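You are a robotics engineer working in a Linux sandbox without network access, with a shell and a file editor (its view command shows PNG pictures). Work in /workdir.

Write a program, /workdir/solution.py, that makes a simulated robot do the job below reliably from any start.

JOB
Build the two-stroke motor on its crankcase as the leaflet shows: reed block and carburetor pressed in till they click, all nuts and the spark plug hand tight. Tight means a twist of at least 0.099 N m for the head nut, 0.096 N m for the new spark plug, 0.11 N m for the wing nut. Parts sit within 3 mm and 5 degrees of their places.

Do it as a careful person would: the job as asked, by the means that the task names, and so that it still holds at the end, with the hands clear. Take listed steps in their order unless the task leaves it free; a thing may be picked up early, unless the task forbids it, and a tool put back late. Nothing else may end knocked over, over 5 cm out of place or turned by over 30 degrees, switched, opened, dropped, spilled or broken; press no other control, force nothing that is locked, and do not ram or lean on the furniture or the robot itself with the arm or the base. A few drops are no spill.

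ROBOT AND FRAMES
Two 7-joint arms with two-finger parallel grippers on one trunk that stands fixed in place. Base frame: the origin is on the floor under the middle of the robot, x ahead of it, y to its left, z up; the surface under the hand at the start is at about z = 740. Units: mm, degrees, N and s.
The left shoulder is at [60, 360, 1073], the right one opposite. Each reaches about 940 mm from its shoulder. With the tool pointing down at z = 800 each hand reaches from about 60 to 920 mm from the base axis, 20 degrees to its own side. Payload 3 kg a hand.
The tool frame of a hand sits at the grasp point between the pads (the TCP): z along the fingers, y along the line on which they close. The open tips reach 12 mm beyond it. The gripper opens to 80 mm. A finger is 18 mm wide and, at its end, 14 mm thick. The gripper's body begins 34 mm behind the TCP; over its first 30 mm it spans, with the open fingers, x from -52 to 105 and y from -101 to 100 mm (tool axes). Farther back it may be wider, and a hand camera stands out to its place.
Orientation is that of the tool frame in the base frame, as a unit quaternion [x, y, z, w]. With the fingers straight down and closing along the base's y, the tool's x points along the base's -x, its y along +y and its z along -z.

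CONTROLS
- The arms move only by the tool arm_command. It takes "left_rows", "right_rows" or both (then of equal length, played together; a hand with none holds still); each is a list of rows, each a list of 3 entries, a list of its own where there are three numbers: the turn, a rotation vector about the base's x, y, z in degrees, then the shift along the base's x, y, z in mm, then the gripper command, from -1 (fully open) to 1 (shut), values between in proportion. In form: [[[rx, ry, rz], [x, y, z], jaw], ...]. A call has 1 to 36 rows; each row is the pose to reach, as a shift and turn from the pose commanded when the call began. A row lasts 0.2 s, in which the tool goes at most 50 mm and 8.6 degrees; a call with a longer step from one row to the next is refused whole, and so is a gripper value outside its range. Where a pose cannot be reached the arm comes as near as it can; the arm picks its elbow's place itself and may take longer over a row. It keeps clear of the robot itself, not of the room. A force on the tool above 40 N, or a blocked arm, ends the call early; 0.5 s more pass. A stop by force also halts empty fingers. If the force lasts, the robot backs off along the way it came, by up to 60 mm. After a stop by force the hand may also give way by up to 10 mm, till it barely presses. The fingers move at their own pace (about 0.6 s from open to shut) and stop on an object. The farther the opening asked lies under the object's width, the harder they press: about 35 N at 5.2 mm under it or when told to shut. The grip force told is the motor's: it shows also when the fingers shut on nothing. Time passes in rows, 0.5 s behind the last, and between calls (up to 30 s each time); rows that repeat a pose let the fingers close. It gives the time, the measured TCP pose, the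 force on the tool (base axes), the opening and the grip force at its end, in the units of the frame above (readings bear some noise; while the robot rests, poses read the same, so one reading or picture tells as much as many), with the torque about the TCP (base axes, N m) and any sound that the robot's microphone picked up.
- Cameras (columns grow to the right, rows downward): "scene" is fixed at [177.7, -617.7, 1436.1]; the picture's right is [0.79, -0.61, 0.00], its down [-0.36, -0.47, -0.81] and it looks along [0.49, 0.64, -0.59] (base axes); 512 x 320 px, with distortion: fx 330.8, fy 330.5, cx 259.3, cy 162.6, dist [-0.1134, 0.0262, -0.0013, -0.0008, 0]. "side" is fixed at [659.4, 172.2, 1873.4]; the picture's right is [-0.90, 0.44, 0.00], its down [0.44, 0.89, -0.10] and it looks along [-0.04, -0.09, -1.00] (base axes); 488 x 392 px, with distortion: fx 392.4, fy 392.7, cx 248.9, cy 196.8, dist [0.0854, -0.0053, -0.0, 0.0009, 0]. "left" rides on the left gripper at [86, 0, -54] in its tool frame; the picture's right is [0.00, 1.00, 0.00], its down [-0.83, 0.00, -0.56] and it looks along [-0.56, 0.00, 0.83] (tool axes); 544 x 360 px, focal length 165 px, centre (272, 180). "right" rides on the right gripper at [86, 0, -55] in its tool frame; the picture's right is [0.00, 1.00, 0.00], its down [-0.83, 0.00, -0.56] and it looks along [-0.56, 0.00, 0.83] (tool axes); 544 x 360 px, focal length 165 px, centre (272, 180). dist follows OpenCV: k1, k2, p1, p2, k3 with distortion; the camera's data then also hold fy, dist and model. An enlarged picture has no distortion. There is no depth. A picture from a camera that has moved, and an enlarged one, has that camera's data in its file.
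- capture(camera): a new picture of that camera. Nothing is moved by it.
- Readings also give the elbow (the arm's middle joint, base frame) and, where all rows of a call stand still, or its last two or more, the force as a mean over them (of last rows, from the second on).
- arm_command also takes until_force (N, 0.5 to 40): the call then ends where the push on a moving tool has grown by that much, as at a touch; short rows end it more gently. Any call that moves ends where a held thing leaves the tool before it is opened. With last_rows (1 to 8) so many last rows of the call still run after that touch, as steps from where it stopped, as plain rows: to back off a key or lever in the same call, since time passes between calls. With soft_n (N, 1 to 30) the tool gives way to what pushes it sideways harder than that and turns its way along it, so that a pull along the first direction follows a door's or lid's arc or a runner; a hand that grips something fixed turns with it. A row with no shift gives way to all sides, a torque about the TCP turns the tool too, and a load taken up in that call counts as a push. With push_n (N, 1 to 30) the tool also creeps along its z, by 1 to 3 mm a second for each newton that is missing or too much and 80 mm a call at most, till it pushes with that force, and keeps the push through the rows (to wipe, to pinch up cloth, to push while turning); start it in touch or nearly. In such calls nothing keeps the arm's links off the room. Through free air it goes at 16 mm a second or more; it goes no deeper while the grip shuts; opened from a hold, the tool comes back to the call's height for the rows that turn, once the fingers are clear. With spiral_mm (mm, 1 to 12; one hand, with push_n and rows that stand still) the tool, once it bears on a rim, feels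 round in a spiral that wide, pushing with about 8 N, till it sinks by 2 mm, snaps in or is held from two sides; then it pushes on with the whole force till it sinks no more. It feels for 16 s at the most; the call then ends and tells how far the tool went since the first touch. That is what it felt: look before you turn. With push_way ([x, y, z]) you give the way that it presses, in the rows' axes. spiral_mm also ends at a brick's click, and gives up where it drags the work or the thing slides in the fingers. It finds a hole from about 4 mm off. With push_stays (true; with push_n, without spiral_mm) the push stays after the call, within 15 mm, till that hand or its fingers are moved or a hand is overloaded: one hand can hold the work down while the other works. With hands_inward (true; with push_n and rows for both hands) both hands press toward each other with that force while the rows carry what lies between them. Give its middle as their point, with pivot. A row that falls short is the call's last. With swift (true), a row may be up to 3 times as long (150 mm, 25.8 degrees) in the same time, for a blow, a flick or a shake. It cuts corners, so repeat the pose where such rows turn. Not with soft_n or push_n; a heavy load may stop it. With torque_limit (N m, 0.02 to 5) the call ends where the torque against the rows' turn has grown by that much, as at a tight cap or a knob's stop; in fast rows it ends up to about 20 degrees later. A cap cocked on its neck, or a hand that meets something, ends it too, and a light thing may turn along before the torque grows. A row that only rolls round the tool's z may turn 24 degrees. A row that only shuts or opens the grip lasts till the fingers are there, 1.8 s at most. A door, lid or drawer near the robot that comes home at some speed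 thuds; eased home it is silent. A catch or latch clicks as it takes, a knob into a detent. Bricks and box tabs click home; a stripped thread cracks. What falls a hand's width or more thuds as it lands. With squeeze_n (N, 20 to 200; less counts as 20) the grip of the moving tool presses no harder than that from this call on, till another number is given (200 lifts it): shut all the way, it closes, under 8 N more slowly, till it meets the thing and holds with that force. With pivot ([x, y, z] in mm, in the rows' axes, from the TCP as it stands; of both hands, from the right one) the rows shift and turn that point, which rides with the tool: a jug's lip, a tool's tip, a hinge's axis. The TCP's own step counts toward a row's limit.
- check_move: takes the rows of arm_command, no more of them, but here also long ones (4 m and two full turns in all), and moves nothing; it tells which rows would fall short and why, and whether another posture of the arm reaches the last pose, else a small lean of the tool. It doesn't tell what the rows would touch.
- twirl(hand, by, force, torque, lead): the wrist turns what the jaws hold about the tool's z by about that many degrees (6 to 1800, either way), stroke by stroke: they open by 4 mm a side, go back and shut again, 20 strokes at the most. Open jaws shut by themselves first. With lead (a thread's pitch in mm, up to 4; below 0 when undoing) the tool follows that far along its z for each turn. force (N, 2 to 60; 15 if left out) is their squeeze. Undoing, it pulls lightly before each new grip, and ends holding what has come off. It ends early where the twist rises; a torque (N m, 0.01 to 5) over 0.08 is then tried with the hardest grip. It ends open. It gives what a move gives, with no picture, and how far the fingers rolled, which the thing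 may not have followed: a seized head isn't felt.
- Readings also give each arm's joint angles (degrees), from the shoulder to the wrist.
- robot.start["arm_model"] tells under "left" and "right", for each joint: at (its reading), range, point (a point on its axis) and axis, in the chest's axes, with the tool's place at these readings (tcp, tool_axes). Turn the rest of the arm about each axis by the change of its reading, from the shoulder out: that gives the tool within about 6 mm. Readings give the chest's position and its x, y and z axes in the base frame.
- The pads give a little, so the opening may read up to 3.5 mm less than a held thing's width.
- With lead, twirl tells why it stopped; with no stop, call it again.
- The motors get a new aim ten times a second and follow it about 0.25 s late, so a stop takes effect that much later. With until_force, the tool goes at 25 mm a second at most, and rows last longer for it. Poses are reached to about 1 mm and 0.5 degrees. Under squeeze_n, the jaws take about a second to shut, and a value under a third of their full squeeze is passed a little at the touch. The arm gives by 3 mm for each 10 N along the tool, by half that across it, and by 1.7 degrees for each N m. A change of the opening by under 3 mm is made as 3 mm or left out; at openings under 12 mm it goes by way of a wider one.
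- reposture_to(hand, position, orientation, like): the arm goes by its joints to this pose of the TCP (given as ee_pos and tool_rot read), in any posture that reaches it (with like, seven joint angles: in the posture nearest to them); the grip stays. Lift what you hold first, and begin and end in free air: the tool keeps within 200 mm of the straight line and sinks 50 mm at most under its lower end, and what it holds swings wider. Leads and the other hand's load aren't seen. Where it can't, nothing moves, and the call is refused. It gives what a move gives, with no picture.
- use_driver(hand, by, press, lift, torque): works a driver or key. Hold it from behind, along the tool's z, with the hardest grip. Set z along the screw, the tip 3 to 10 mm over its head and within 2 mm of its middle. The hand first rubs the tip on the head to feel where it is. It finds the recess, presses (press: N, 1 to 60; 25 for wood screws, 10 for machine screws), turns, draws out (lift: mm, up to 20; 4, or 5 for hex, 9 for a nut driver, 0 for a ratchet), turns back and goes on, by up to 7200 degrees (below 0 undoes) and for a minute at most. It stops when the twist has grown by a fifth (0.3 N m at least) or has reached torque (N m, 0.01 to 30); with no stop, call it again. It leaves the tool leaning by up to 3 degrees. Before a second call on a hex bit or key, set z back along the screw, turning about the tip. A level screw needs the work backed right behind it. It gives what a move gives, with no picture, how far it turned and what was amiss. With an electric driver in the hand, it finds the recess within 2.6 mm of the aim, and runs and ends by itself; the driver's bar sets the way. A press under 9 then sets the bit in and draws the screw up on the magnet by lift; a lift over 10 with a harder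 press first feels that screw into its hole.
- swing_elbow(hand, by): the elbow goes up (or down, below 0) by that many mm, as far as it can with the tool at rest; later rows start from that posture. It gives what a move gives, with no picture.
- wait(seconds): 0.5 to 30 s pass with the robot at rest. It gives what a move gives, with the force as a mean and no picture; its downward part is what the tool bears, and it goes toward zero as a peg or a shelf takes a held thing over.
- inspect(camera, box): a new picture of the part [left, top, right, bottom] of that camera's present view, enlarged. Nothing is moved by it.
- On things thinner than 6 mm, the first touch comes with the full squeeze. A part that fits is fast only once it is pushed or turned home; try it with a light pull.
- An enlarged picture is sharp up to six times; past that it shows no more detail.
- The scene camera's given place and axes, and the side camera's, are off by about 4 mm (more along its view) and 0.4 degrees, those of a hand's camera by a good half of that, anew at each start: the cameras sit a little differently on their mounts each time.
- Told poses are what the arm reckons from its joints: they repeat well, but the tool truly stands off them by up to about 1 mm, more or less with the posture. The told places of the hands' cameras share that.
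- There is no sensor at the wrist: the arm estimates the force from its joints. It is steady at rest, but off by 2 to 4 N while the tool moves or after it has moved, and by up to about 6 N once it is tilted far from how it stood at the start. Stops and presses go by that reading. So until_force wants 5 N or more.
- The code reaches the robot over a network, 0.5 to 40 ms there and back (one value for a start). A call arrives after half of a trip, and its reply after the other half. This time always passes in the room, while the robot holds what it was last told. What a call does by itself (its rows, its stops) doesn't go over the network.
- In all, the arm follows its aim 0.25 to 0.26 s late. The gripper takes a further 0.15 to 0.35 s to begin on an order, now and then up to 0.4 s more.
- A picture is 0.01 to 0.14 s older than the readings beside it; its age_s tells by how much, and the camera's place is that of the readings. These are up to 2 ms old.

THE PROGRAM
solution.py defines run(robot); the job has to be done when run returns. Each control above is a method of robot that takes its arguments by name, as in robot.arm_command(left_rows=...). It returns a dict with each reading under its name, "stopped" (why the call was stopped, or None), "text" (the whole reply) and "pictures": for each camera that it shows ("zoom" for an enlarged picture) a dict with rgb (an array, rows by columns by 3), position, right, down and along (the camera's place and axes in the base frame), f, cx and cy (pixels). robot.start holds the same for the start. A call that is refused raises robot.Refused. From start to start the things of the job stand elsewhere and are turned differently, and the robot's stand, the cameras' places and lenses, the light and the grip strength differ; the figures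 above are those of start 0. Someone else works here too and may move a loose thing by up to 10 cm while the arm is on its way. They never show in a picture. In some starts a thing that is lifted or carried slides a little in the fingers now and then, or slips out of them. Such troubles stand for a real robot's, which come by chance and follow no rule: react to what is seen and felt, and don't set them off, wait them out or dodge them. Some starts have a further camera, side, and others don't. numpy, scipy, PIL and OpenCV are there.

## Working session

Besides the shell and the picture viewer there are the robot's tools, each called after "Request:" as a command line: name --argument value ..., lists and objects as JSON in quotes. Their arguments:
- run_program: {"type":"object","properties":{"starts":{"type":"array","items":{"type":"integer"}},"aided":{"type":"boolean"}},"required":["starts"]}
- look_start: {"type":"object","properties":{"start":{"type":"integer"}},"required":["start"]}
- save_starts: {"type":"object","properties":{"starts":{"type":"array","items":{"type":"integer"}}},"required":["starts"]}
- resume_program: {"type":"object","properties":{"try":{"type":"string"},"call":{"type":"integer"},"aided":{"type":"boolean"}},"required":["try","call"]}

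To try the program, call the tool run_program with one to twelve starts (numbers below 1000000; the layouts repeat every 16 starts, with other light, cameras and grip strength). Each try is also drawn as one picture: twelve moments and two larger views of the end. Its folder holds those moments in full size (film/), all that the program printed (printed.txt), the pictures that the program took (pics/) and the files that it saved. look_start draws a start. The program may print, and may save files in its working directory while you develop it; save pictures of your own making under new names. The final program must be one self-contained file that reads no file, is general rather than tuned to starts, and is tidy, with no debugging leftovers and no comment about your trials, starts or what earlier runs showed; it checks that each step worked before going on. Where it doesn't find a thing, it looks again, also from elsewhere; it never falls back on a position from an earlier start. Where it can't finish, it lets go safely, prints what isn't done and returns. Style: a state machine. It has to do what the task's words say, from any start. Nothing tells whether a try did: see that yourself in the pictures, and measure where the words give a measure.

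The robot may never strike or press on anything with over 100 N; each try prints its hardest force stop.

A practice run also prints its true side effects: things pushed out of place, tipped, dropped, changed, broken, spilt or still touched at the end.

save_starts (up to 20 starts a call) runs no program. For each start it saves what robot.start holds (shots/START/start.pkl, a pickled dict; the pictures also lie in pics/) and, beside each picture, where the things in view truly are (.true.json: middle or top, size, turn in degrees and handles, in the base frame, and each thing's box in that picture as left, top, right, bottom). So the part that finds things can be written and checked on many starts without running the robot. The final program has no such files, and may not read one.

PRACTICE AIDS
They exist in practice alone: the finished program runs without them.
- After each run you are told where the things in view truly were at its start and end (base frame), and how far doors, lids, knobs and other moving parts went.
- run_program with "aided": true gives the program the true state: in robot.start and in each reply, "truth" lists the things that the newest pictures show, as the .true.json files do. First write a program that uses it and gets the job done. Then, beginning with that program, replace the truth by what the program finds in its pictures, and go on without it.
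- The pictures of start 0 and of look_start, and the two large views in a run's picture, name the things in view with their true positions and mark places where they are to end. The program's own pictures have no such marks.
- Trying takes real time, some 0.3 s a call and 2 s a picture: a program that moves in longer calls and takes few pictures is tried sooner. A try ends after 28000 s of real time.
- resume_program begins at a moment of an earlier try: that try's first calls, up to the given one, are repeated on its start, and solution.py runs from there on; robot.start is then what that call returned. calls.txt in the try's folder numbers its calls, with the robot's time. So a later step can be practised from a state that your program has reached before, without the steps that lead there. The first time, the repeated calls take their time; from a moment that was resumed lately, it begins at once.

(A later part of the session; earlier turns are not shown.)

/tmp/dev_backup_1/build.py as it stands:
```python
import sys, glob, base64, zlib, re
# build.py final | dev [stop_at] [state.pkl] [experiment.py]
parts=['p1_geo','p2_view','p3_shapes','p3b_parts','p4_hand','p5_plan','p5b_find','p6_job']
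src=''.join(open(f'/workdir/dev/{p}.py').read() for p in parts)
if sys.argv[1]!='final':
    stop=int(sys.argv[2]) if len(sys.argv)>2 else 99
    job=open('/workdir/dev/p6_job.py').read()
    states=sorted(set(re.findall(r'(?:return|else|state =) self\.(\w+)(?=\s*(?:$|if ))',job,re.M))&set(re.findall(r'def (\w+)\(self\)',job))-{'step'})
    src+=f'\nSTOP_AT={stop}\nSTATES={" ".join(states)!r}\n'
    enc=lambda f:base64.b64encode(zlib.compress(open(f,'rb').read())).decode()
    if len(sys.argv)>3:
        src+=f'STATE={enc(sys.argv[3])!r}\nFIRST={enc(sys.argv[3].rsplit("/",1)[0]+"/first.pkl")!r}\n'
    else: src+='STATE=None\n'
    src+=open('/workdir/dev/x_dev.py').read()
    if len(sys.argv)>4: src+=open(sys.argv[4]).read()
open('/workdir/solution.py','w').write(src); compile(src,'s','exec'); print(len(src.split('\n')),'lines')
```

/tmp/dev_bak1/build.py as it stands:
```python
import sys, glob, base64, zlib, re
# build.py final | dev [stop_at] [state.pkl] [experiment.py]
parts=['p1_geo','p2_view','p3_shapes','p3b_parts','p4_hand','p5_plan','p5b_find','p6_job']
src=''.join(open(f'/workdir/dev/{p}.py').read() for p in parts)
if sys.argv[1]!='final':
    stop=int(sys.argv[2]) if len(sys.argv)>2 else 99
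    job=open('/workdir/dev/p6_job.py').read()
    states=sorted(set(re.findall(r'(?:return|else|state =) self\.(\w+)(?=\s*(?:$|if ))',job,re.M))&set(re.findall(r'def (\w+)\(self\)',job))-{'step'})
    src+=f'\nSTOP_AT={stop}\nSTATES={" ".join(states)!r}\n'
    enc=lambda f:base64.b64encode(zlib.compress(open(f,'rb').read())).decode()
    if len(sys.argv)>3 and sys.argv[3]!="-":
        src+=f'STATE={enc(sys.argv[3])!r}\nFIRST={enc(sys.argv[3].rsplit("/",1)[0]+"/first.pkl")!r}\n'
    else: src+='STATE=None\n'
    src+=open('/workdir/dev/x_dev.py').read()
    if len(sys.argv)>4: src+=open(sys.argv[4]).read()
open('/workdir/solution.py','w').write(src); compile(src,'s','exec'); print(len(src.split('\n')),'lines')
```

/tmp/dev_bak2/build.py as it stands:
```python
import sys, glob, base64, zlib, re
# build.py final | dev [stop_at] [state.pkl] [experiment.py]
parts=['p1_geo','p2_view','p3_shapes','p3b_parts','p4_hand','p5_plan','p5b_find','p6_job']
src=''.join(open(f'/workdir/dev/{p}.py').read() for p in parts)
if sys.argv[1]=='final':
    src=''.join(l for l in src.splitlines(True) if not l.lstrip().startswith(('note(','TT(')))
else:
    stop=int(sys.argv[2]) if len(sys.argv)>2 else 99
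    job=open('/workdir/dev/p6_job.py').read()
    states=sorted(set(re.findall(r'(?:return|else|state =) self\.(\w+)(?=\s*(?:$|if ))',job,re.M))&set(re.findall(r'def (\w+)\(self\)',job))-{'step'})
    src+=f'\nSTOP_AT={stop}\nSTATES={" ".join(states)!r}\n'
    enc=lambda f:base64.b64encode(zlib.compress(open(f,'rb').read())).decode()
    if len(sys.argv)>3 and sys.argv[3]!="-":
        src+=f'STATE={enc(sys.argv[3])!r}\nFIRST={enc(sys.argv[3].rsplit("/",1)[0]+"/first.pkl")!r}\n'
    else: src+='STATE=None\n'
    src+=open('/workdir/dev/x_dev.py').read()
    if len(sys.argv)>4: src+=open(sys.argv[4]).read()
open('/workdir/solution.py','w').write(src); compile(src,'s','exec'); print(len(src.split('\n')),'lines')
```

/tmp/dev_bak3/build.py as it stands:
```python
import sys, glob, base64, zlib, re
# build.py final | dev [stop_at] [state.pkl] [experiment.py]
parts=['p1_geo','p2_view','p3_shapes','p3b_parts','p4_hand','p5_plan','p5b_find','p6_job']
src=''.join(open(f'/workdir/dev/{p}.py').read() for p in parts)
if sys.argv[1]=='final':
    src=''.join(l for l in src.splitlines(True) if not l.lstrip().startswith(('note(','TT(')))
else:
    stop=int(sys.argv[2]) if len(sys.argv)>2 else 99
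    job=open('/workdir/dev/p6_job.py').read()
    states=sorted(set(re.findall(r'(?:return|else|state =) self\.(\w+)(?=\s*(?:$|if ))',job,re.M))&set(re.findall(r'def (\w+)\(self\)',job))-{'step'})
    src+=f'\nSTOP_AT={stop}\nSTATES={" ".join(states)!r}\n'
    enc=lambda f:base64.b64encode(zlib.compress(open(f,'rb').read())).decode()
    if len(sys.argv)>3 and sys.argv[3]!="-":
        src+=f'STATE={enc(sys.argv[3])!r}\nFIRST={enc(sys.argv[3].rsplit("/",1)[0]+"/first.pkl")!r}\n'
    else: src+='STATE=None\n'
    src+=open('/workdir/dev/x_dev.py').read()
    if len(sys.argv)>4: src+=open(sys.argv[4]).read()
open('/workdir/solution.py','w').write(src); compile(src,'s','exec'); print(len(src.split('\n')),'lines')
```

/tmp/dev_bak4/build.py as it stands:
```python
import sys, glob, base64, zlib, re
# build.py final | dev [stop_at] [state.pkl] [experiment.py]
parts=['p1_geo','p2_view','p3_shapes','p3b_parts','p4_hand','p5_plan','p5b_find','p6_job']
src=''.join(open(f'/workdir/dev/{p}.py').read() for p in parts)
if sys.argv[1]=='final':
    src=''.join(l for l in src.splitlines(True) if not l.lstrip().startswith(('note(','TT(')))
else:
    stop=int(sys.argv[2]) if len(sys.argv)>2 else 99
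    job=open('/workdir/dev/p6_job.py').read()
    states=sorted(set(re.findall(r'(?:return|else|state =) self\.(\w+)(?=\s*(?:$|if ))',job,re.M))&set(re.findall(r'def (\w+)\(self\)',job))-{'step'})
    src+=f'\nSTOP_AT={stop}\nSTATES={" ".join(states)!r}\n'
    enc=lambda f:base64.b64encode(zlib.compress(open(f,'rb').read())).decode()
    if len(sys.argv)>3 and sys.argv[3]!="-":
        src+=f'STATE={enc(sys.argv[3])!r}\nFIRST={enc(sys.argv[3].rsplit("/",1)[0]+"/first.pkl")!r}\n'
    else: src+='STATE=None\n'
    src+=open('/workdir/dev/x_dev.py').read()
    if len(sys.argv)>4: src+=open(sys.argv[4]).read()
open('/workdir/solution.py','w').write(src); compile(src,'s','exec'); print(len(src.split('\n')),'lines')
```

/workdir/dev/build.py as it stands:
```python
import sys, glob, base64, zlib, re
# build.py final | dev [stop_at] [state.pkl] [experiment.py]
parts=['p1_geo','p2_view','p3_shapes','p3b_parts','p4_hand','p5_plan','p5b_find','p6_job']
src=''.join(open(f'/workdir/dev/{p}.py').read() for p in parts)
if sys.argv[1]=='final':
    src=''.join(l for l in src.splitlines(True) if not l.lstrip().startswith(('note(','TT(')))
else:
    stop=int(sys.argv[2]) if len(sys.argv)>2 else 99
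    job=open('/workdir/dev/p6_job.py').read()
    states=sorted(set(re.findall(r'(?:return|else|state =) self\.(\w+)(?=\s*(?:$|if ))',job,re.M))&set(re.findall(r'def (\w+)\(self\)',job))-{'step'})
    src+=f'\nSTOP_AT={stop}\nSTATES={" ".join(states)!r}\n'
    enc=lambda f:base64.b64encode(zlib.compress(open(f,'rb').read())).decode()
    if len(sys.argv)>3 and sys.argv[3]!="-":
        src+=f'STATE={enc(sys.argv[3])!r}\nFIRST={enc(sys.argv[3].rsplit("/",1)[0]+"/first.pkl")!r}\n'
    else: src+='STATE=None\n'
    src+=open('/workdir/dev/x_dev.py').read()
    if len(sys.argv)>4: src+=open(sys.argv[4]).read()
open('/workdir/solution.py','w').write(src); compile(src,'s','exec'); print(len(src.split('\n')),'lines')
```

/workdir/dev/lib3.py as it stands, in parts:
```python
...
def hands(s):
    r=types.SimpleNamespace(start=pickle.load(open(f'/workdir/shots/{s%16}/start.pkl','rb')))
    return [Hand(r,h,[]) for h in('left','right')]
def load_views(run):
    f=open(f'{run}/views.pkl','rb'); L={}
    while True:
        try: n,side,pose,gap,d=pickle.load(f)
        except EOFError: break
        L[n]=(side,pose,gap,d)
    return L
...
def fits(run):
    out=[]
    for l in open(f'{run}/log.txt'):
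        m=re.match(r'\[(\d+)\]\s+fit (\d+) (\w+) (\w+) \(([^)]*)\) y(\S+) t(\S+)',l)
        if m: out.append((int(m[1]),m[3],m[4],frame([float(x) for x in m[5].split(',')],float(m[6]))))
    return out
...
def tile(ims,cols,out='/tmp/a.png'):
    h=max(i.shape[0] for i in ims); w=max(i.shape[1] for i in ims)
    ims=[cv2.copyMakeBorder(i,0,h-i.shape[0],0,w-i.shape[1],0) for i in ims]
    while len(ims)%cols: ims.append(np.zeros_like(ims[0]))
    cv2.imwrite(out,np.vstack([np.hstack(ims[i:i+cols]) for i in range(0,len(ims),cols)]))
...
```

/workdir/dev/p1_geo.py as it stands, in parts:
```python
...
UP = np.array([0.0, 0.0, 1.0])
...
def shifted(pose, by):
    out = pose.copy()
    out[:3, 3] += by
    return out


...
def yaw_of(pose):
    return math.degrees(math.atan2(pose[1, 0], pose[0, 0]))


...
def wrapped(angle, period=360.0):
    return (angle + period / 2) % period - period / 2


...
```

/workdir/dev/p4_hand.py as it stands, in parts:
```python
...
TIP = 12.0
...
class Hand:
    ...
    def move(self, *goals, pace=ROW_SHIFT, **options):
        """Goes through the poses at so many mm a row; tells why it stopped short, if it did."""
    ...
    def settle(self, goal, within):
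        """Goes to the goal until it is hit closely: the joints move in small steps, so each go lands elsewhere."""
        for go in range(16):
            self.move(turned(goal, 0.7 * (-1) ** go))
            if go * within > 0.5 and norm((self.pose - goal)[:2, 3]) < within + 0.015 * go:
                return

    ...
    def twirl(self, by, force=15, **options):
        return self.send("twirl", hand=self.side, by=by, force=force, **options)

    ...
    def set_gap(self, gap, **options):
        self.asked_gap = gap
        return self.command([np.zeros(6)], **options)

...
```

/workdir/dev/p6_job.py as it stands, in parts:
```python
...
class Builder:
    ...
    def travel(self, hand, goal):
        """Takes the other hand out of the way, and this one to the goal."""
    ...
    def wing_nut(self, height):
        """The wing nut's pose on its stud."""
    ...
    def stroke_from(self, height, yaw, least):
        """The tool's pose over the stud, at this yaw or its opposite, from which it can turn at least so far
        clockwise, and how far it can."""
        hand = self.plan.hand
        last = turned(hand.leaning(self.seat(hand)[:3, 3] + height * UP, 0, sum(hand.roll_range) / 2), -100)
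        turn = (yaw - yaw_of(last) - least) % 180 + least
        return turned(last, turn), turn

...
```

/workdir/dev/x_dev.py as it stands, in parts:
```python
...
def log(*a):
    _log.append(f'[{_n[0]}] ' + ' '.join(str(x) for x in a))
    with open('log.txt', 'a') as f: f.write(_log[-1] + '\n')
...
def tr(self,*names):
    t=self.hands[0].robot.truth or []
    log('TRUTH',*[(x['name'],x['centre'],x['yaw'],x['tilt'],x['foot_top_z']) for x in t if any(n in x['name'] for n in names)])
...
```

```bash
cd /workdir; grep -h TRUTH runs/055_start112/log.txt | tail -9 | cut -c1-400; diff /tmp/dev_bak4/p3b_parts.py dev/p3b_parts.py | head -60; for r in runs/058_* runs/055_*; do echo -n "$r "; awk '/RUN_DOWN/{f=1} /TIGHTEN/{f=0} f' $r/log.txt | grep "arm_c" | tail -2 | head -1 | cut -c1-200; done
```

```text
[750] TRUTH ('head nut', [755.0, 53.0, 909.0], -14.0, 0, [903.0, 915.0]) ('head nut', [715.0, 53.0, 909.0], -48.0, 0, [903.0, 915.0]) ('head nut', [715.0, 107.0, 909.0], 30.0, 0, [903.0, 915.0]) ('head nut', [755.0, 107.0, 909.0], -35.0, 0, [903.0, 915.0])
[751] TRUTH ('head nut', [755.0, 53.0, 909.0], -14.0, 0, [903.0, 915.0]) ('head nut', [715.0, 53.0, 909.0], -48.0, 0, [903.0, 915.0]) ('head nut', [715.0, 107.0, 909.0], 30.0, 0, [903.0, 915.0]) ('head nut', [755.0, 107.0, 909.0], -35.0, 0, [903.0, 915.0])
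[755] TRUTH ('head nut', [755.0, 53.0, 909.0], -14.0, 0, [903.0, 915.0]) ('head nut', [715.0, 53.0, 909.0], -48.0, 0, [903.0, 915.0]) ('head nut', [715.0, 107.0, 909.0], 30.0, 0, [903.0, 915.0]) ('head nut', [755.0, 107.0, 909.0], -35.0, 0, [903.0, 915.0])
[767] TRUTH ('filter cover', [735.0, -22.0, 912.0], -14.0, 0, [907.0, 917.0])
[780] TRUTH ('filter cover', [735.0, -22.0, 912.0], -15.0, 0, [907.0, 917.0])
[798] TRUTH ('filter cover', [735.0, -22.0, 912.0], -17.0, 0, [907.0, 917.0])
[811] TRUTH ('filter cover', [735.0, -22.0, 912.0], -17.0, 0, [907.0, 917.0])
[824] TRUTH ('filter cover', [735.0, -22.0, 912.0], -17.0, 0, [907.0, 917.0])
[831] TRUTH ('head nut', [755.0, 53.0, 909.0], -14.0, 0, [903.0, 915.0]) ('head nut', [715.0, 53.0, 909.0], -48.0, 0, [903.0, 915.0]) ('head nut', [715.0, 107.0, 909.0], 30.0, 0, [903.0, 915.0]) ('head nut', [755.0, 107.0, 909.0], -35.0, 0, [903.0, 915.0])
9c9,10
<     A makeshift grip only serves to bring the part to a better place."""
---
>     A makeshift grip only serves to bring the part to a better place. In a blind one, the hand's camera can't judge
>     where the part lies in the fingers."""
20a22
>     blind: bool = False
107c109
< FILTER_DISH = Kind("filter dish", DISH, 0, Tint(19, 3), (Grip(56, (2,), ALL_ROUND, pitch=30),), 43, (0, 0))
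---
> FILTER_DISH = Kind("filter dish", DISH, 0, Tint(19, 3), (Grip(56, (2.8,), ALL_ROUND, pitch=30),), 43, (0, 0))
111c113
<                     (Grip(56, (2,), ALL_ROUND, pitch=25),), 12, (0, 0))
---
>                     (Grip(56, (2.4,), ALL_ROUND, pitch=25),), 12, (0, 0))
116,120c118,124
<     HEAD_NUT.fallen(frame((-6, 0, 6.5), pitch=90), NUT_SIDE,
<                     Grip(15, (1.5,), BY_SIDES, pitch=50, places=(5, 2), room=5, makeshift=True), lean=15),
<     SPARK_PLUG.fallen(frame((-20, 0, 8), pitch=90), PLUG_SIDE, Grip(18, (1.5,), BY_SIDES, pitch=50, room=6)),
<     REED_BLOCK.fallen(frame((0, 0, 15), pitch=55) @ frame(yaw=90), REED_SIDE,
<                       Grip(30.8, (14.8,), BY_SIDES, pitch=50, places=(20.6,), room=6, squeeze=20, give=16)),
---
>     HEAD_NUT.fallen(frame((-6, 0, 6.5), pitch=90) @ frame(yaw=30), NUT_SIDE,
>                     Grip(14.6, (1.5,), BY_SIDES, pitch=50, places=(5, 2), room=5, makeshift=True), lean=15),
>     SPARK_PLUG.fallen(frame((-20, 0, 8), pitch=90), PLUG_SIDE,
>                       Grip(10.4, (2.5,), BY_SIDES, pitch=50, places=(20,), room=6, blind=True)),
>     *(REED_BLOCK.fallen(frame((0, 0, height), pitch=tilt) @ frame(yaw=side), REED_SIDE,
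>                         Grip(30.8, (14.5,), BY_SIDES, pitch=50, places=(place,), room=6, squeeze=20, give=16, blind=True))
>       for height, tilt, side, place in ((15, 55, 90, 20.6), (18.9, 66, 0, 22.8))),
122c126
<                   Grip(4.6, (5,), BY_SIDES, pitch=55, places=(30,), room=6)) for side in (-90, 90)),
---
>                   Grip(4.6, (5,), BY_SIDES, pitch=55, places=(30,), room=6, blind=True)) for side in (-90, 90)),
runs/058_start200 [603]     arm_c r 18  [735.1, -22.5, 939.7] F [-1.2, 1.8, -2.8] M [-0.29, -0.13, 0.4] gap 9.1 2.2 t 1653.3 q [24, 4, -4] 
runs/058_start201 [638]     arm_c r 18  [735.3, -22.5, 939.0] F [-1.5, 1.8, 0.7] M [-0.13, -0.02, 0.09] gap 9.9 0.0 t 1840.1 q [27, 0, 0] 
runs/058_start202 [604]     arm_c r 17  [734.6, -21.1, 939.0] F [1.1, 3.4, 0.8] M [-0.37, 0.13, 0.15] gap 9.0 3.2 t 1845.8 q [27, 0, 0] 
runs/058_start203 [612]     arm_c r 18  [734.9, -21.5, 939.3] F [-0.7, -1.5, -0.2] M [0.12, 0.02, 0.05] gap 6.5 9.9 t 1720.9 q [24, 3, -3] 
runs/058_start204 [598]     arm_c r 18  [734.8, -21.9, 939.1] F [-0.1, 0.2, 2.0] M [-0.07, 0.07, 0.04] gap 7.8 10.4 t 1684.1 q [24, 4, -4] 
runs/058_start205 [593]     arm_c r 17  [735.2, -22.6, 938.6] F [0.2, -2.3, 0.0] M [-0.02, 0.17, -0.13] gap 9.4 3.1 t 1658.4 q [47, -33, 27] 
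runs/058_start206 [626]     arm_c r 18  [735.0, -21.3, 939.3] F [1.7, 0.5, -0.5] M [-0.05, -0.14, -0.18] gap 7.7 9.1 t 1705.2 q [23, 5, -4] 
runs/058_start207 [582]     arm_c r 18  [734.9, -21.4, 940.3] F [0.8, -1.9, 0.7] M [0.16, 0.04, 0.05] gap 9.2 0.1 t 1682.6 q [24, 4, -3] 
runs/055_start112 [726]     arm_c r 18  [735.7, -21.6, 940.1] F [2.6, 0.4, 1.9] M [-0.07, 0.36, 0.0] gap 9.4 3.1 t 1944.3 q [8, 28, -23] 
runs/055_start113 runs/055_start116 [831]     arm_c r 20  [735.4, -21.7, 939.1] F [0.3, -1.0, 0.3] M [0.13, 0.03, 0.15] gap 9.3 3.2 t 2050.3 q [27, 0, 0] 
runs/055_start117 [650]     arm_c r 16  [735.4, -222.6, 939.6] F [1.0, 0.2, -0.9] M [0.08, 0.09, 0.07] gap 9.6 0.0 t 1798.1 q [26, -17, 12] 
runs/055_start118 [604]     arm_c r 18  [735.0, -22.1, 939.6] F [0.7, -1.5, -0.7] M [0.11, 0.16, -0.02] gap 9.0 0.0 t 1742.9 q [24, 4, -4] 
runs/055_start121 [591]     arm_c l 3  [735.3, -21.8, 940.0] F [0.3, 2.8, 1.2] M [-0.21, 0.12, 0.06] gap 9.0 4.0 t 1702.0 q [10, 36, -31] 
runs/055_start124 [600]     arm_c r 20  [735.6, -22.4, 938.8] F [-0.3, -1.0, -3.2] M [0.14, -0.25, 0.09] gap 8.9 2.8 t 1690.6 q [25, 2, -2] 
runs/055_start125 
```

```bash
cd /workdir; for r in runs/058_* runs/055_*; do echo "$r "; awk '/CHOOSE filter dish/{f=1} /CHOOSE wing/{f=0} f' $r/log.txt | grep -E "NOTE (verify|down to)|heard" | cut -c1-120 | tr '\n' '|' | sed 's/  */ /g'; echo; done; cat runs/058_start207/calls.txt | sed -n '575,600p' | cut -c1-150
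```

```text
runs/058_start200 
[429] NOTE down to -0.13 of 0.0|[433] NOTE verify [-0.21 -0.14 -0.5 ] [ 0.14 0.04 -0. ] 0.76|[452] NOTE down to 0.61 of 0.0|[456] NOTE verify [ 0.08 -0.02 1.38] [-0.09 0.49 -0. ] 0.82|[475] NOTE down to -1.15 of 0.0|[479] NOTE verify [-0.04 -0.19 -0.79] [0.09 0.03 0. ] 0.79|
runs/058_start201 
[469] NOTE down to -0.23 of 0.0|[473] NOTE verify [0.2 0.05 0.09] [-0.27 0.7 -0. ] 0.77|[490] NOTE down to 0.11 of 0.0|[494] NOTE verify [ 0.06 -0.05 0.46] [ 0.04 0.4 -0. ] 0.83|[511] NOTE down to -1.13 of 0.0|[515] NOTE verify [-0.18 -0.14 -1.45] [ 0.37 -0.49 0. ] 0.8|
runs/058_start202 
[430] NOTE down to -0.26 of 0.0|[434] NOTE verify [-0.14 0.18 -0.39] [-0.22 0.24 -0. ] 0.77|[451] NOTE down to -0.06 of 0.0|[455] NOTE verify [ 0.08 -0.02 1.09] [-0.11 0.51 -0. ] 0.82|[474] NOTE down to -1.35 of 0.0|[478] NOTE verify [ 0.04 -0.21 -0.82] [0.02 0.15 0. ] 0.75|
runs/058_start203 
[443] NOTE down to -0.13 of 0.0|[447] NOTE verify [-0.24 0.25 -0.48] [-0.27 0.05 0. ] 0.73|[464] NOTE down to 0.28 of 0.0|[468] NOTE verify [ 0.05 -0.09 0.38] [ 0.22 0.47 -0. ] 0.82|[485] NOTE down to -0.44 of 0.0|[489] NOTE verify [-0.02 0.22 -0.54] [-0. -0.24 0. ] 0.79|
runs/058_start204 
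[422] NOTE down to -0.16 of 0.0|[426] NOTE verify [ 0.11 -0.04 -0.36] [-0.15 0.39 0. ] 0.73|[443] NOTE down to 0.21 of 0.0|[447] NOTE verify [0.02 0.01 0.23] [-0.13 0.02 0. ] 0.81|[466] NOTE down to -0.94 of 0.0|[470] NOTE verify [-0.15 0.17 -1.15] [ 0.31 -0.23 -0. ] 0.75|
runs/058_start205 
[421] NOTE down to -1.27 of 0.0|[425] NOTE verify [ 0.24 -0.28 -0.64] [0.21 0.05 0. ] 0.73|[442] NOTE down to 0.45 of 0.0|[446] NOTE verify [ 0.01 -0.09 0.44] [0.26 0.21 0. ] 0.83|[463] NOTE down to -0.57 of 0.0|[467] NOTE verify [-0.11 -0.22 -0.85] [0.19 0.02 0. ] 0.8|
runs/058_start206 
[453] NOTE down to 0.01 of 0.0|[457] NOTE verify [-0.19 0.33 -0.12] [-0.52 0.53 0. ] 0.78|[476] NOTE down to 0.45 of 0.0|[480] NOTE verify [0.03 0.03 0.39] [-0.28 0.27 0. ] 0.82|[497] NOTE down to -0.77 of 0.0|[501] NOTE verify [-0.09 -0.05 -1.3 ] [ 0.41 -0.08 0. ] 0.78|
runs/058_start207 
[410] NOTE down to -0.32 of 0.0|[414] NOTE verify [ 0.05 0.13 -0.11] [-0.33 0.54 0. ] 0.76|[433] NOTE down to -0.05 of 0.0|[437] NOTE verify [0.04 0.15 0.16] [-0.69 -0.02 -0. ] 0.82|[456] NOTE down to -0.69 of 0.0|[460] NOTE verify [ 0.07 -0.27 -0.6 ] [0.05 0.35 0. ] 0.74|
runs/055_start112 
[554] NOTE down to -0.18 of 0.0|[558] NOTE verify [-0.14 0.26 0.48] [-0.49 0.63 0. ] 0.72|[577] NOTE down to 0.14 of 0.0|[581] NOTE verify [0.06 0.03 0.97] [-0.27 0.39 -0. ] 0.82|[598] NOTE down to -1.21 of 0.0|[602] NOTE verify [-0.05 -0.43 -0.99] [0.25 0.07 0. ] 0.76|
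runs/055_start113 

runs/055_start116 
[653] NOTE down to -0.31 of 0.0|[657] NOTE verify [-0.15 0.29 -0.03] [-0.33 -0.06 0. ] 0.82|[676] NOTE down to 0.04 of 0.0|[680] NOTE verify [ 0.01 -0.06 -0.3 ] [ 0.16 0.17 -0. ] 0.81|[699] NOTE down to -0.52 of 0.0|[703] NOTE verify [-0.01 0.15 -0.71] [ 0.15 0.01 -0. ] 0.75|
runs/055_start117 
[477] NOTE down to 0.34 of 0.0|[481] NOTE verify [0.09 0.27 0.47] [-0.61 0.71 0. ] 0.74|[500] NOTE down to 0.07 of 0.0|[504] NOTE verify [-0.02 -0.24 0.42] [ 0.85 0.86 -0.01] 0.81|[521] NOTE down to -0.88 of 0.0|[525] NOTE verify [-0.16 -0.5 -0.81] [ 0.03 0.11 -0. ] 0.79|
runs/055_start118 
[435] NOTE down to 0.02 of 0.0|[439] NOTE verify [-0.21 0.15 -0.03] [-0.33 0.43 0. ] 0.77|[456] NOTE down to 0.45 of 0.0|[460] NOTE verify [0.03 0.04 0.37] [-0.16 0.09 -0. ] 0.83|[477] NOTE down to -0.52 of 0.0|[481] NOTE verify [-0.05 -0.55 -1.1 ] [ 0.36 -0.06 -0. ] 0.76|
runs/055_start121 
[407] NOTE down to -0.47 of 0.0|[411] NOTE verify [ 0.35 -0.18 -0.26] [ 0.07 0.52 -0. ] 0.74|[430] NOTE down to 0.28 of 0.0|[434] NOTE verify [ 0.1 -0.11 0.66] [ 0.17 0.89 -0. ] 0.81|[451] NOTE down to -0.7 of 0.0|[455] NOTE verify [-0.09 -0.32 -1.28] [ 0.14 0.05 -0. ] 0.77|
runs/055_start124 
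[412] NOTE down to -0.05 of 0.0|[416] NOTE verify [ 0.15 0.02 -0.05] [-0.25 0.6 0. ] 0.71|[433] NOTE down to -0.2 of 0.0|[437] NOTE verify [ 0.03 -0.02 0.22] [0.03 0.12 0. ] 0.81|[456] NOTE down to -0.79 of 0.0|[460] NOTE verify [-0.06 -0.37 -0.99] [ 0.29 0.03 -0. ] 0.76|
runs/055_start125 

575 1668.6 s arm_command
576 1669.5 s arm_command
577 1669.5 s inspect
578 1674.4 s arm_command
579 1675.7 s arm_command
580 1676.4 s arm_command
581 1677.7 s arm_command
582 1682.6 s arm_command
583 1683.5 s arm_command
584 1683.5 s inspect
585 1687.5 s arm_command
586 1688.6 s arm_command
587 1688.6 s inspect
588 1689.5 s arm_command
589 1690.8 s arm_command
590 1690.8 s inspect
591 1691.7 s arm_command
592 1692.4 s arm_command
593 1693.2 s arm_command
594 1693.9 s arm_command
595 1706.5 s twirl
596 1707.7 s arm_command
597 1708.4 s arm_command
598 1709.6 s arm_command
599 1710.4 s arm_command
600 1710.4 s inspect
```

```bash
cd /workdir; cat dev/lib3.py; cat dev/sv.py; grep -n "DISH\|FILTER \|^FILTER\|COVER\|WING_NUT" -A3 dev/p3_shapes.py | head -60
```

```text
import sys, types
sys.path.insert(0,'/workdir/dev')
exec(open('/workdir/dev/lib2.py').read())
for f in ('p3b_parts','p5_plan','p5b_find'): exec(open(f'/workdir/dev/{f}.py').read())
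def hands(s):
    r=types.SimpleNamespace(start=pickle.load(open(f'/workdir/shots/{s%16}/start.pkl','rb')))
    return [Hand(r,h,[]) for h in('left','right')]
def load_views(run):
    f=open(f'{run}/views.pkl','rb'); L={}
    while True:
        try: n,side,pose,gap,d=pickle.load(f)
        except EOFError: break
        L[n]=(side,pose,gap,d)
    return L
def mkview(d,run=None):
    if 'jpg' in d: rgb=cv2.imdecode(np.frombuffer(d['jpg'],np.uint8),1)[:,:,::-1]
    else:
        best=min(glob.glob(run+'/pics/*zoom.json'),key=lambda f:(lambda j:norm(np.array(j['position'])-d['pose'][:3,3])+abs(j['f']-d['f'])+abs(j['cx']-.5-d['centre'][0]))(json.load(open(f))))
        rgb=cv2.imread(best[:-4]+'png')[:,:,::-1]
    P=d['pose']; v=unkeep(dict(rgb=rgb,position=P[:3,3],right=P[:3,0],down=P[:3,1],along=P[:3,2],f=d['f'],cx=d['centre'][0]+.5,cy=d['centre'][1]+.5,blockers=d['blockers']))
    return v
import re
def fits(run):
    out=[]
    for l in open(f'{run}/log.txt'):
        m=re.match(r'\[(\d+)\]\s+fit (\d+) (\w+) (\w+) \(([^)]*)\) y(\S+) t(\S+)',l)
        if m: out.append((int(m[1]),m[3],m[4],frame([float(x) for x in m[5].split(',')],float(m[6]))))
    return out
def overlay(v,S,p,sc=1.0,col=(0,255,0),flip=True):
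    im=np.ascontiguousarray(v.rgb[:,:,::-1].astype(np.uint8)); im=cv2.resize(im,None,fx=sc,fy=sc,interpolation=cv2.INTER_CUBIC)
    e,_=v.seen(S,p)
    for q in v.outline(e)[1]: cv2.circle(im,tuple(np.round(((q+.5)*sc-.5)*16).astype(int)),18,col,-1,cv2.LINE_AA,4)
    return im[::-1,::-1].copy() if flip else im
def tile(ims,cols,out='/tmp/a.png'):
    h=max(i.shape[0] for i in ims); w=max(i.shape[1] for i in ims)
    ims=[cv2.copyMakeBorder(i,0,h-i.shape[0],0,w-i.shape[1],0) for i in ims]
    while len(ims)%cols: ims.append(np.zeros_like(ims[0]))
    cv2.imwrite(out,np.vstack([np.hstack(ims[i:i+cols]) for i in range(0,len(ims),cols)]))
def desc(p): return f'({p[0,3]:.2f},{p[1,3]:.2f},{p[2,3]:.2f}) y{yaw_of(p):.1f} t{tilt_of(p):.1f}'
np.set_printoptions(precision=2,suppress=True,linewidth=200)
exec(open('/workdir/dev/p6_job.py').read())
KN={k.name:k for k,_ in STEPS}|{f'F{i}':k for i,k in enumerate(FALLEN)}; SH={k:v for k,v in list(globals().items()) if isinstance(v,Shape)}
def builder(run,n):
    d=pickle.load(open(f'/workdir/runs/{run}/state_{n}.pkl','rb')); first=pickle.load(open(f'/workdir/runs/{run}/first.pkl','rb'))
    for s in ('left', 'right'): first['pictures'][s]['rgb'] = np.zeros((360, 544, 3), np.uint8)
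    b=Builder(types.SimpleNamespace(start=first))
    for h,e in zip(b.hands,d['engine']): b.engine[h]=e
    b.fixtures={SH[k]:p for k,p in d['fixtures'].items()}; b.loose=[Thing(KN[k],p) for k,p in d['loose']]; b.fitted=[Thing(KN[k],p) for k,p in d['fitted']]
    return b
# sv.py run out cols scale n1 n2 ... : montage of the stored views
exec(open('/workdir/dev/lib3.py').read())
run='/workdir/runs/'+sys.argv[1]; L=load_views(run); cols=int(sys.argv[3]); sc=float(sys.argv[4]); ims=[]
for a in sys.argv[5:]:
    ns=[n for n in L if int(a.split('-')[0])<=n<=int(a.split('-')[-1])]
    for n in ns:
        im=cv2.imdecode(np.frombuffer(L[n][3]['jpg'],np.uint8),1)
        im=cv2.resize(im,(int(544*sc),int(360*sc)),interpolation=cv2.INTER_AREA)[::-1,::-1].copy()
        cv2.putText(im,str(n),(3,14),0,0.5,(0,255,255),1); ims.append(im)
while len(ims)%cols: ims.append(np.zeros_like(ims[0]))
cv2.imwrite(sys.argv[2],np.vstack([np.hstack(ims[i:i+cols]) for i in range(0,len(ims),cols)]))
120:DISH = Shape(
121-    [far(ring(28, 10.7, count=48)), near(ring(27.9, 0, count=48)), near(ring(25, 10.7, count=24))],
122-    [disc(27.9, 0, 10.7)], 0, 2.0)
123:FILTER = Shape(
124-    [far(ring(23.5, 27.3, count=44)), ring(12.9, 27.3, count=28), near(ring(23.45, 0.3, count=44))],
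125-    [disc(23.4, 0, 27.3)], 0, 2.0)
126:COVER = Shape(
127-    [far(ring(27.9, 8.8, count=48)), near(ring(27.9, 0, count=48)), near(ring(3.5, 9.7, count=14)), far(ring(2.9, 9.1, count=14))],
128-    [disc(27.9, 0, 9.2)], 0, 2.0)
129:WING_NUT = Shape(
130-    [far(ring(6.0, 8.9, count=30)), near(ring(5.8, 9, count=24)), near(ring(6.1, 0, count=14)),
131-     near(ring(3.4, 9, count=28)), far(ring(2.9, 8.5, count=28)), wing_edges()],
132-    [disc(5.7, 0, 8.2), *(Solid(4.5, 1.1, 0, 7, 15.5, (side * 10, 0)) for side in (-1, 1))], 180, 1.1, 0.6)
```

```bash
cd /workdir; cat > /tmp/t51.py <<'E'
exec(open('/workdir/dev/lib3.py').read())
ims=[]
for s in (200,201,202,205,203,204,206,207):
    run=f'/workdir/runs/058_start{s}'; L=load_views(run)
    ns=sorted(L)
    F=[f for f in fits(run) if f[2]=='COVER' and f[1].startswith('seen')]
    for n in (F[0][0], ns[-1]):
        im=cv2.imdecode(np.frombuffer(L[n][3]['jpg'],np.uint8),1)[::-1,::-1].copy()
        im=cv2.resize(im,(408,270),interpolation=cv2.INTER_AREA)
        cv2.putText(im,f'{s} {n}',(3,14),0,0.5,(0,255,255),1); ims.append(im)
tile(ims,4)
E
python /tmp/t51.py
```

```text
(no output)
```

View /tmp/a.png

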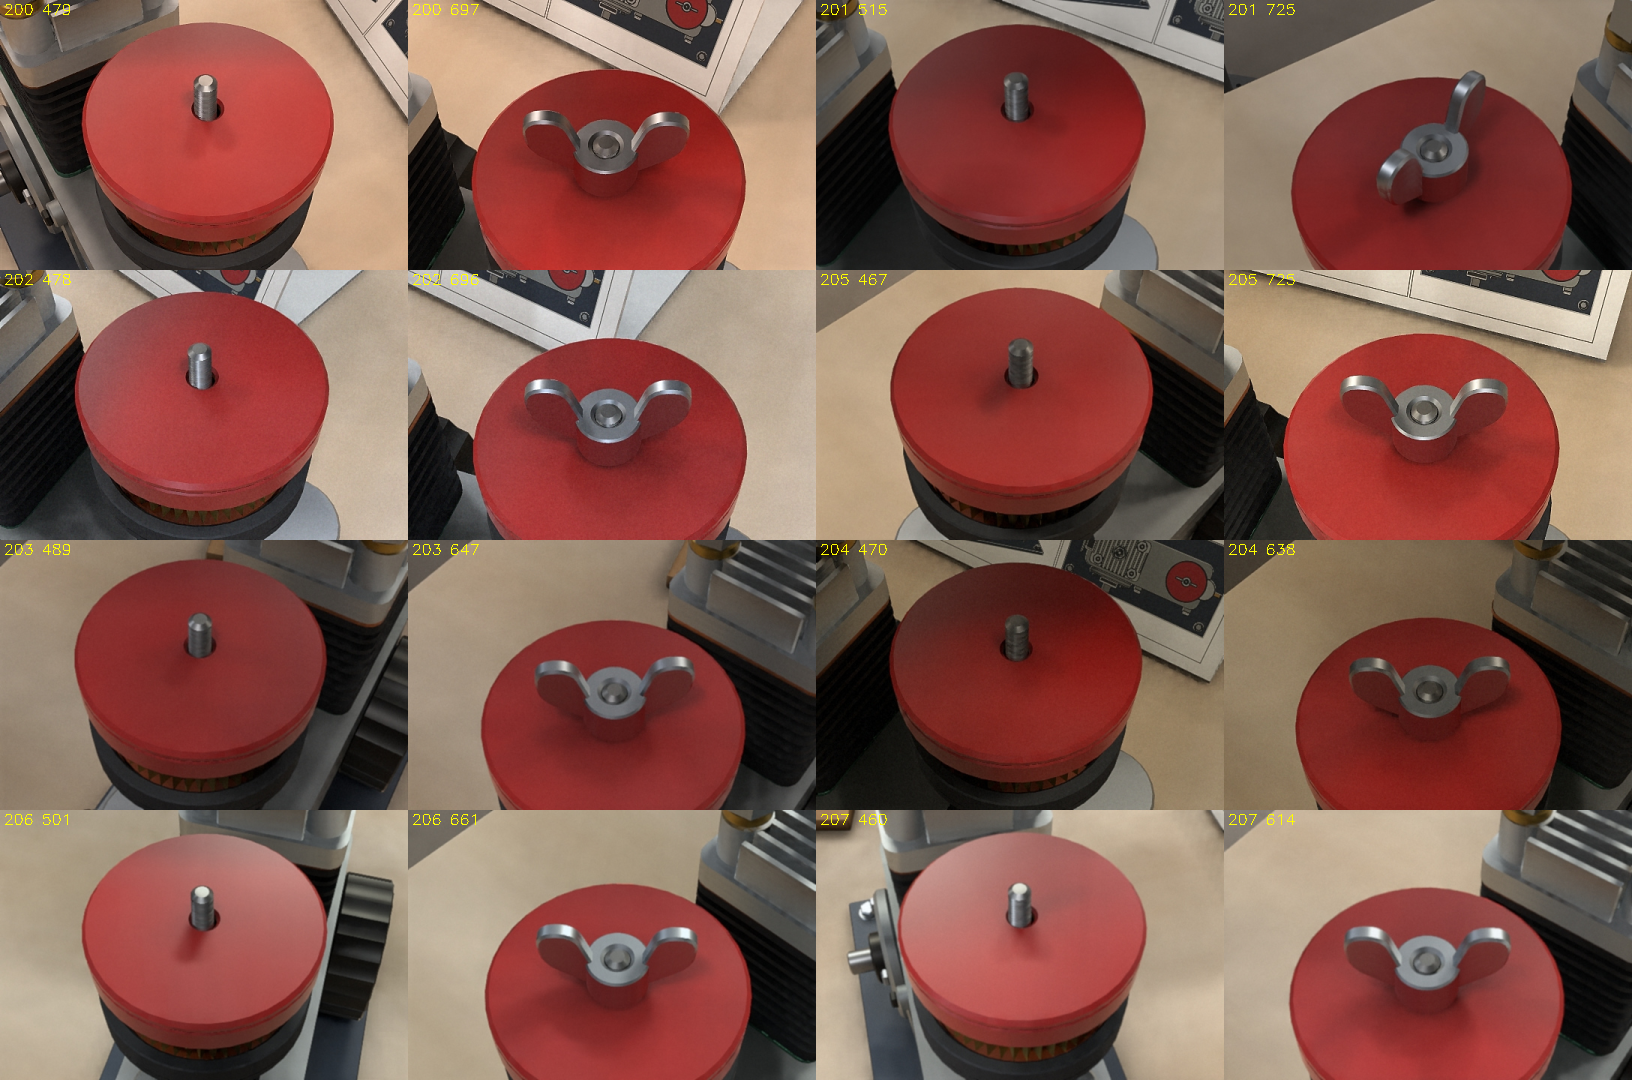

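```bash
cd /workdir; cat dev/e4.py; echo ------; cat dev/e2.py | head -40; ls runs/058_start203/state_* | tail -30 | tr '\n' ' '
```

```text
def stage(self,*names):
    for n in names:
        r=getattr(self,n)()
    return r
def bare_spot(self,thing,skip=0,border=35):
    h0=self.hands[0]; terrain=self.terrain(h0,self.others(thing)); E=self.engine[h0]; bench=self.bench(h0)
    places=[np.array([E[0,3]-back,y,bench]) for back in range(110,201,15) for y in range(-400,401,20)]
    places.sort(key=lambda p:max(norm((p-h.shoulder)[:2]) for h in self.hands))
    patch=square(8,thing.kind.shape.radius+border)+UP
    return [p for p in places if terrain.headroom(p+patch)[-1]>0][skip], terrain
def plan_to(self,thing,becomes,release=None):
    p,terrain=bare_spot(self,thing); spot=shifted(frame(p,yaw_of(self.engine[self.hands[0]])),-becomes.foot*UP)
    plans=[replace(q,spot=spot) for h in self.hands for q in plans_for(h,thing,terrain,becomes,spot,ALL_ROUND,release or (0,12),True)]
    self.plan=q=self.cheapest(plans)
    log('PLAN',q.hand.side,round(q.cost),'hold',desc(q.hold@frame(pitch=180)),'grounded',q.grounded,'rel',q.release)
def EXPERIMENT(self):
    for name in ('base gasket','washer'):
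        thing=next(t for t in self.loose if t.kind.name==name); nm=name.split()[-1]
        try:
            plan_to(self,thing,thing.kind); stage(self,'approach','grip','carry','set_down'); self.hands[0].robot.capture(camera=self.plan.hand.side); tr(self,nm)
        except Setback as why: log('FAILED first',why); break
        for k in range(3):
            try:
                plan_to(self,thing,thing.kind); stage(self,'approach','grip'); tr(self,nm); log('LIFTED',self.plan.hand.gap); stage(self,'carry','set_down')
            except Setback as why:
                log('FAILED',why); tr(self,nm); self.held=None; h=self.plan.hand; h.set_gap(self.plan.grip.open_gap); h.move(shifted(h.pose,50*UP))
    return None
------

def full_truth(self):
    t=self.hands[0].robot.truth or []
    return t
def drop_all(self):
    dump(self)
    rng=np.random.default_rng(1)
    order=['head nut']*4+['wing nut','spark plug','reed block','carburetor','base gasket','head gasket','washer','washer','filter cover','filter dish','pleated filter','cylinder head','cylinder']
    done=[]; h0=self.hands[0]; E=self.engine[h0]; bench=self.bench(h0); R=[]
    for name in order:
        thing=next((t for t in self.loose if t.kind.name==name and t not in done),None)
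        if thing is None: continue
        done.append(thing)
        try:
            terrain=self.terrain(h0,self.others(thing))
            plans=[p for h in self.hands for p in plans_for(h,thing,terrain,thing.pose,(0,0))]
            if not plans: log('no plan',name); continue
            self.plan=plan=min(plans,key=lambda p:p.cost); hand=plan.hand
            if self.approach()!=self.grip:
                self.plan=plan=min((p for h in self.hands for p in plans_for(h,thing,terrain,thing.pose,(0,0))),key=lambda p:p.cost); hand=plan.hand; self.approach()
            self.grip()
            mid=0.5*(thing.pose[:3,3]+E[:3,3]); mid[2]=bench
            spots=[np.array([x,y,bench]) for x in range(560,800,15) for y in range(-400,420,15)]
            spots.sort(key=lambda s:norm(s-mid))
            patch=square(8,thing.kind.shape.radius+22)+UP
            s=next(s for s in spots if terrain.headroom(s+patch)[-1]>0 and hand.spare_reach(shifted(hand.pose,s+(0,0,210)-hand.pose[:3,3]))>5)
            goal=shifted(hand.pose,s+(0,0,210)-hand.pose[:3,3])
            v=unit((E[:3,3]-thing.pose[:3,3])*(1,1,0))
            self.travel(hand,shifted(goal,-25*v))
            hand.asked_gap=80; hand.command([np.r_[v*12*k,0,0,0] for k in range(1,6)]); self.held=None
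            hand.send('wait',seconds=2)
            view=hand.look([s+d for d in square(90,90)])
            T=[x for x in hand.robot.truth if name.split()[-1] in x['name']]
            x=min(T,key=lambda x:norm(np.array(x['centre'])-s)) if T else None
            log('DROP',name,s.round(),x and (x['name'],x['centre'],x['yaw'],x['tilt'],x['foot_top_z']))
            if x and x['centre'][2]>700:
                c=np.array(x['centre'],float); thing.pose=frame((c[0],c[1],bench-thing.kind.shape.hull[:,2].min()),x['yaw']); ns=[]
                for roll in (0,-120):
                    self.travel(hand,hand.leaning(c+(0,0,85),0,roll))
                    hand.look([c+d for d in square(max(25,thing.kind.shape.radius+30),55)]+[c+(25,25,0),c-(25,25,0)]); ns.append(_n[0])
runs/058_start203/state_112.pkl runs/058_start203/state_134.pkl runs/058_start203/state_156.pkl runs/058_start203/state_176.pkl runs/058_start203/state_196.pkl runs/058_start203/state_216.pkl runs/058_start203/state_240.pkl runs/058_start203/state_256.pkl runs/058_start203/state_281.pkl runs/058_start203/state_297.pkl runs/058_start203/state_322.pkl runs/058_start203/state_347.pkl runs/058_start203/state_381.pkl runs/058_start203/state_404.pkl runs/058_start203/state_426.pkl runs/058_start203/state_43.pkl runs/058_start203/state_447.pkl runs/058_start203/state_468.pkl runs/058_start203/state_489.pkl runs/058_start203/state_647.pkl runs/058_start203/state_65.pkl runs/058_start203/state_88.pkl 
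```

```bash
cd /workdir; cat > dev/e8.py <<'E'

def stroke(self,by,torque,force=40):
    hand=self.plan.hand
    self.travel(hand,self.stroke_from(22+TIP,self.nut_yaw+90,45)[0]); hand.set_gap(42)
    p=self.wing_nut(0.2)
    start,_=self.stroke_from(0.2+6+TIP,yaw_of(p)+90,45)
    hand.move(shifted(start,(hand.pose-start)[2,3]*UP)); hand.move(start,pace=4,until_force=8)
    p=self.wing_nut(0.2); start[:2,3]=p[:2,3]; hand.settle(start,0.3)
    stop=hand.twirl(by,force,torque=torque)
    hand.set_gap(42); q=self.wing_nut(0.2); hand.move(shifted(hand.pose,20*UP))
    d=wrapped(yaw_of(q)-yaw_of(p),180); self.total-=d; self.nut_yaw=yaw_of(q)
    log('STROKE',by,torque,'turned',round(-d,1),'total',round(self.total,1),'yaw',round(yaw_of(q),1),str(stop)[:30],self.sounds[-2:]); tr(self,'wing','carb','cover','dish','pleat')
    return stop
def EXPERIMENT(self):
    import types
    hand=self.hands[1]
    self.fitted.pop(); self.plan=types.SimpleNamespace(hand=hand,thing=None); self.nut_yaw=38; self.total=0
    for k in range(4): stroke(self,-24,1.0)
    for t in (0.03,0.06,0.11,0.16,0.21,0.26):
        for k in range(4):
            if 'torque' in str(stroke(self,24,t)): break
    return None
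E
python dev/build.py dev 99 runs/058_start203/state_647.pkl dev/e8.py
```

```text
2119 lines
```

Request:
resume_program --try "058_start203" --call 647 --aided true

```text
start 203: the program ran to its end; ended at 2013 s after 173 calls; force stops 0; side effects: none; picture: runs/059_start203/film.png
truly, at the start (base frame, mm): base gasket middle [687.0, 360.0, 761.0], turned -76.0 degrees; finned cylinder middle [859.0, 227.0, 766.0], turned -85.0 degrees; head gasket middle [716.0, 244.0, 761.0], turned -76.0 degrees; cylinder head middle [848.0, 410.0, 754.0], turned -58.0 degrees; head washer middle [613.0, 357.0, 760.0], turned -76.0 degrees; head washer middle [625.0, 309.0, 760.0], turned -76.0 degrees; head washer middle [638.0, 260.0, 760.0], turned -76.0 degrees; head washer middle [650.0, 212.0, 760.0], turned -76.0 degrees; filter dish middle [743.0, -148.0, 745.0], turned -61.0 degrees; pleated filter middle [744.0, -230.0, 754.0], turned -92.0 degrees; filter cover middle [746.0, -328.0, 745.0], turned -89.0 degrees; head nut middle [574.0, -71.0, 746.0], turned -59.0 degrees; head nut middle [656.0, -172.0, 746.0], turned -62.0 degrees; head nut middle [690.0, -231.0, 746.0], turned -82.0 degrees; head nut middle [588.0, -231.0, 746.0], turned -53.0 degrees; new spark plug middle [896.0, -179.0, 789.0], turned -113.0 degrees
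truly, at the end (base frame, mm): base gasket middle [735.0, 81.0, 821.0], turned -90.0 degrees; finned cylinder middle [735.0, 88.0, 848.0], turned -90.0 degrees; head gasket middle [735.0, 80.0, 874.0], turned -90.0 degrees; cylinder head middle [735.0, 80.0, 889.0], turned -90.0 degrees; head washer middle [715.0, 53.0, 901.0], turned 14.0 degrees; filter dish middle [735.0, -21.0, 889.0], turned -78.0 degrees; pleated filter middle [735.0, -22.0, 900.0], turned -78.0 degrees; filter cover middle [735.0, -22.0, 912.0], turned 30.0 degrees; head nut middle [755.0, 53.0, 909.0], turned -40.0 degrees; head nut middle [715.0, 107.0, 909.0], turned -28.0 degrees; head nut middle [715.0, 53.0, 909.0], turned -47.0 degrees; head nut middle [755.0, 107.0, 909.0], turned -33.0 degrees; new spark plug middle [735.0, 80.0, 926.0], turned -135.0 degrees; reed block middle [735.0, -22.0, 821.0], turned -91.0 degrees; small carburetor middle [735.0, -36.0, 879.0], turned -89.0 degrees; wing nut middle [735.0, -22.0, 926.0], turned -143.0 degrees
```

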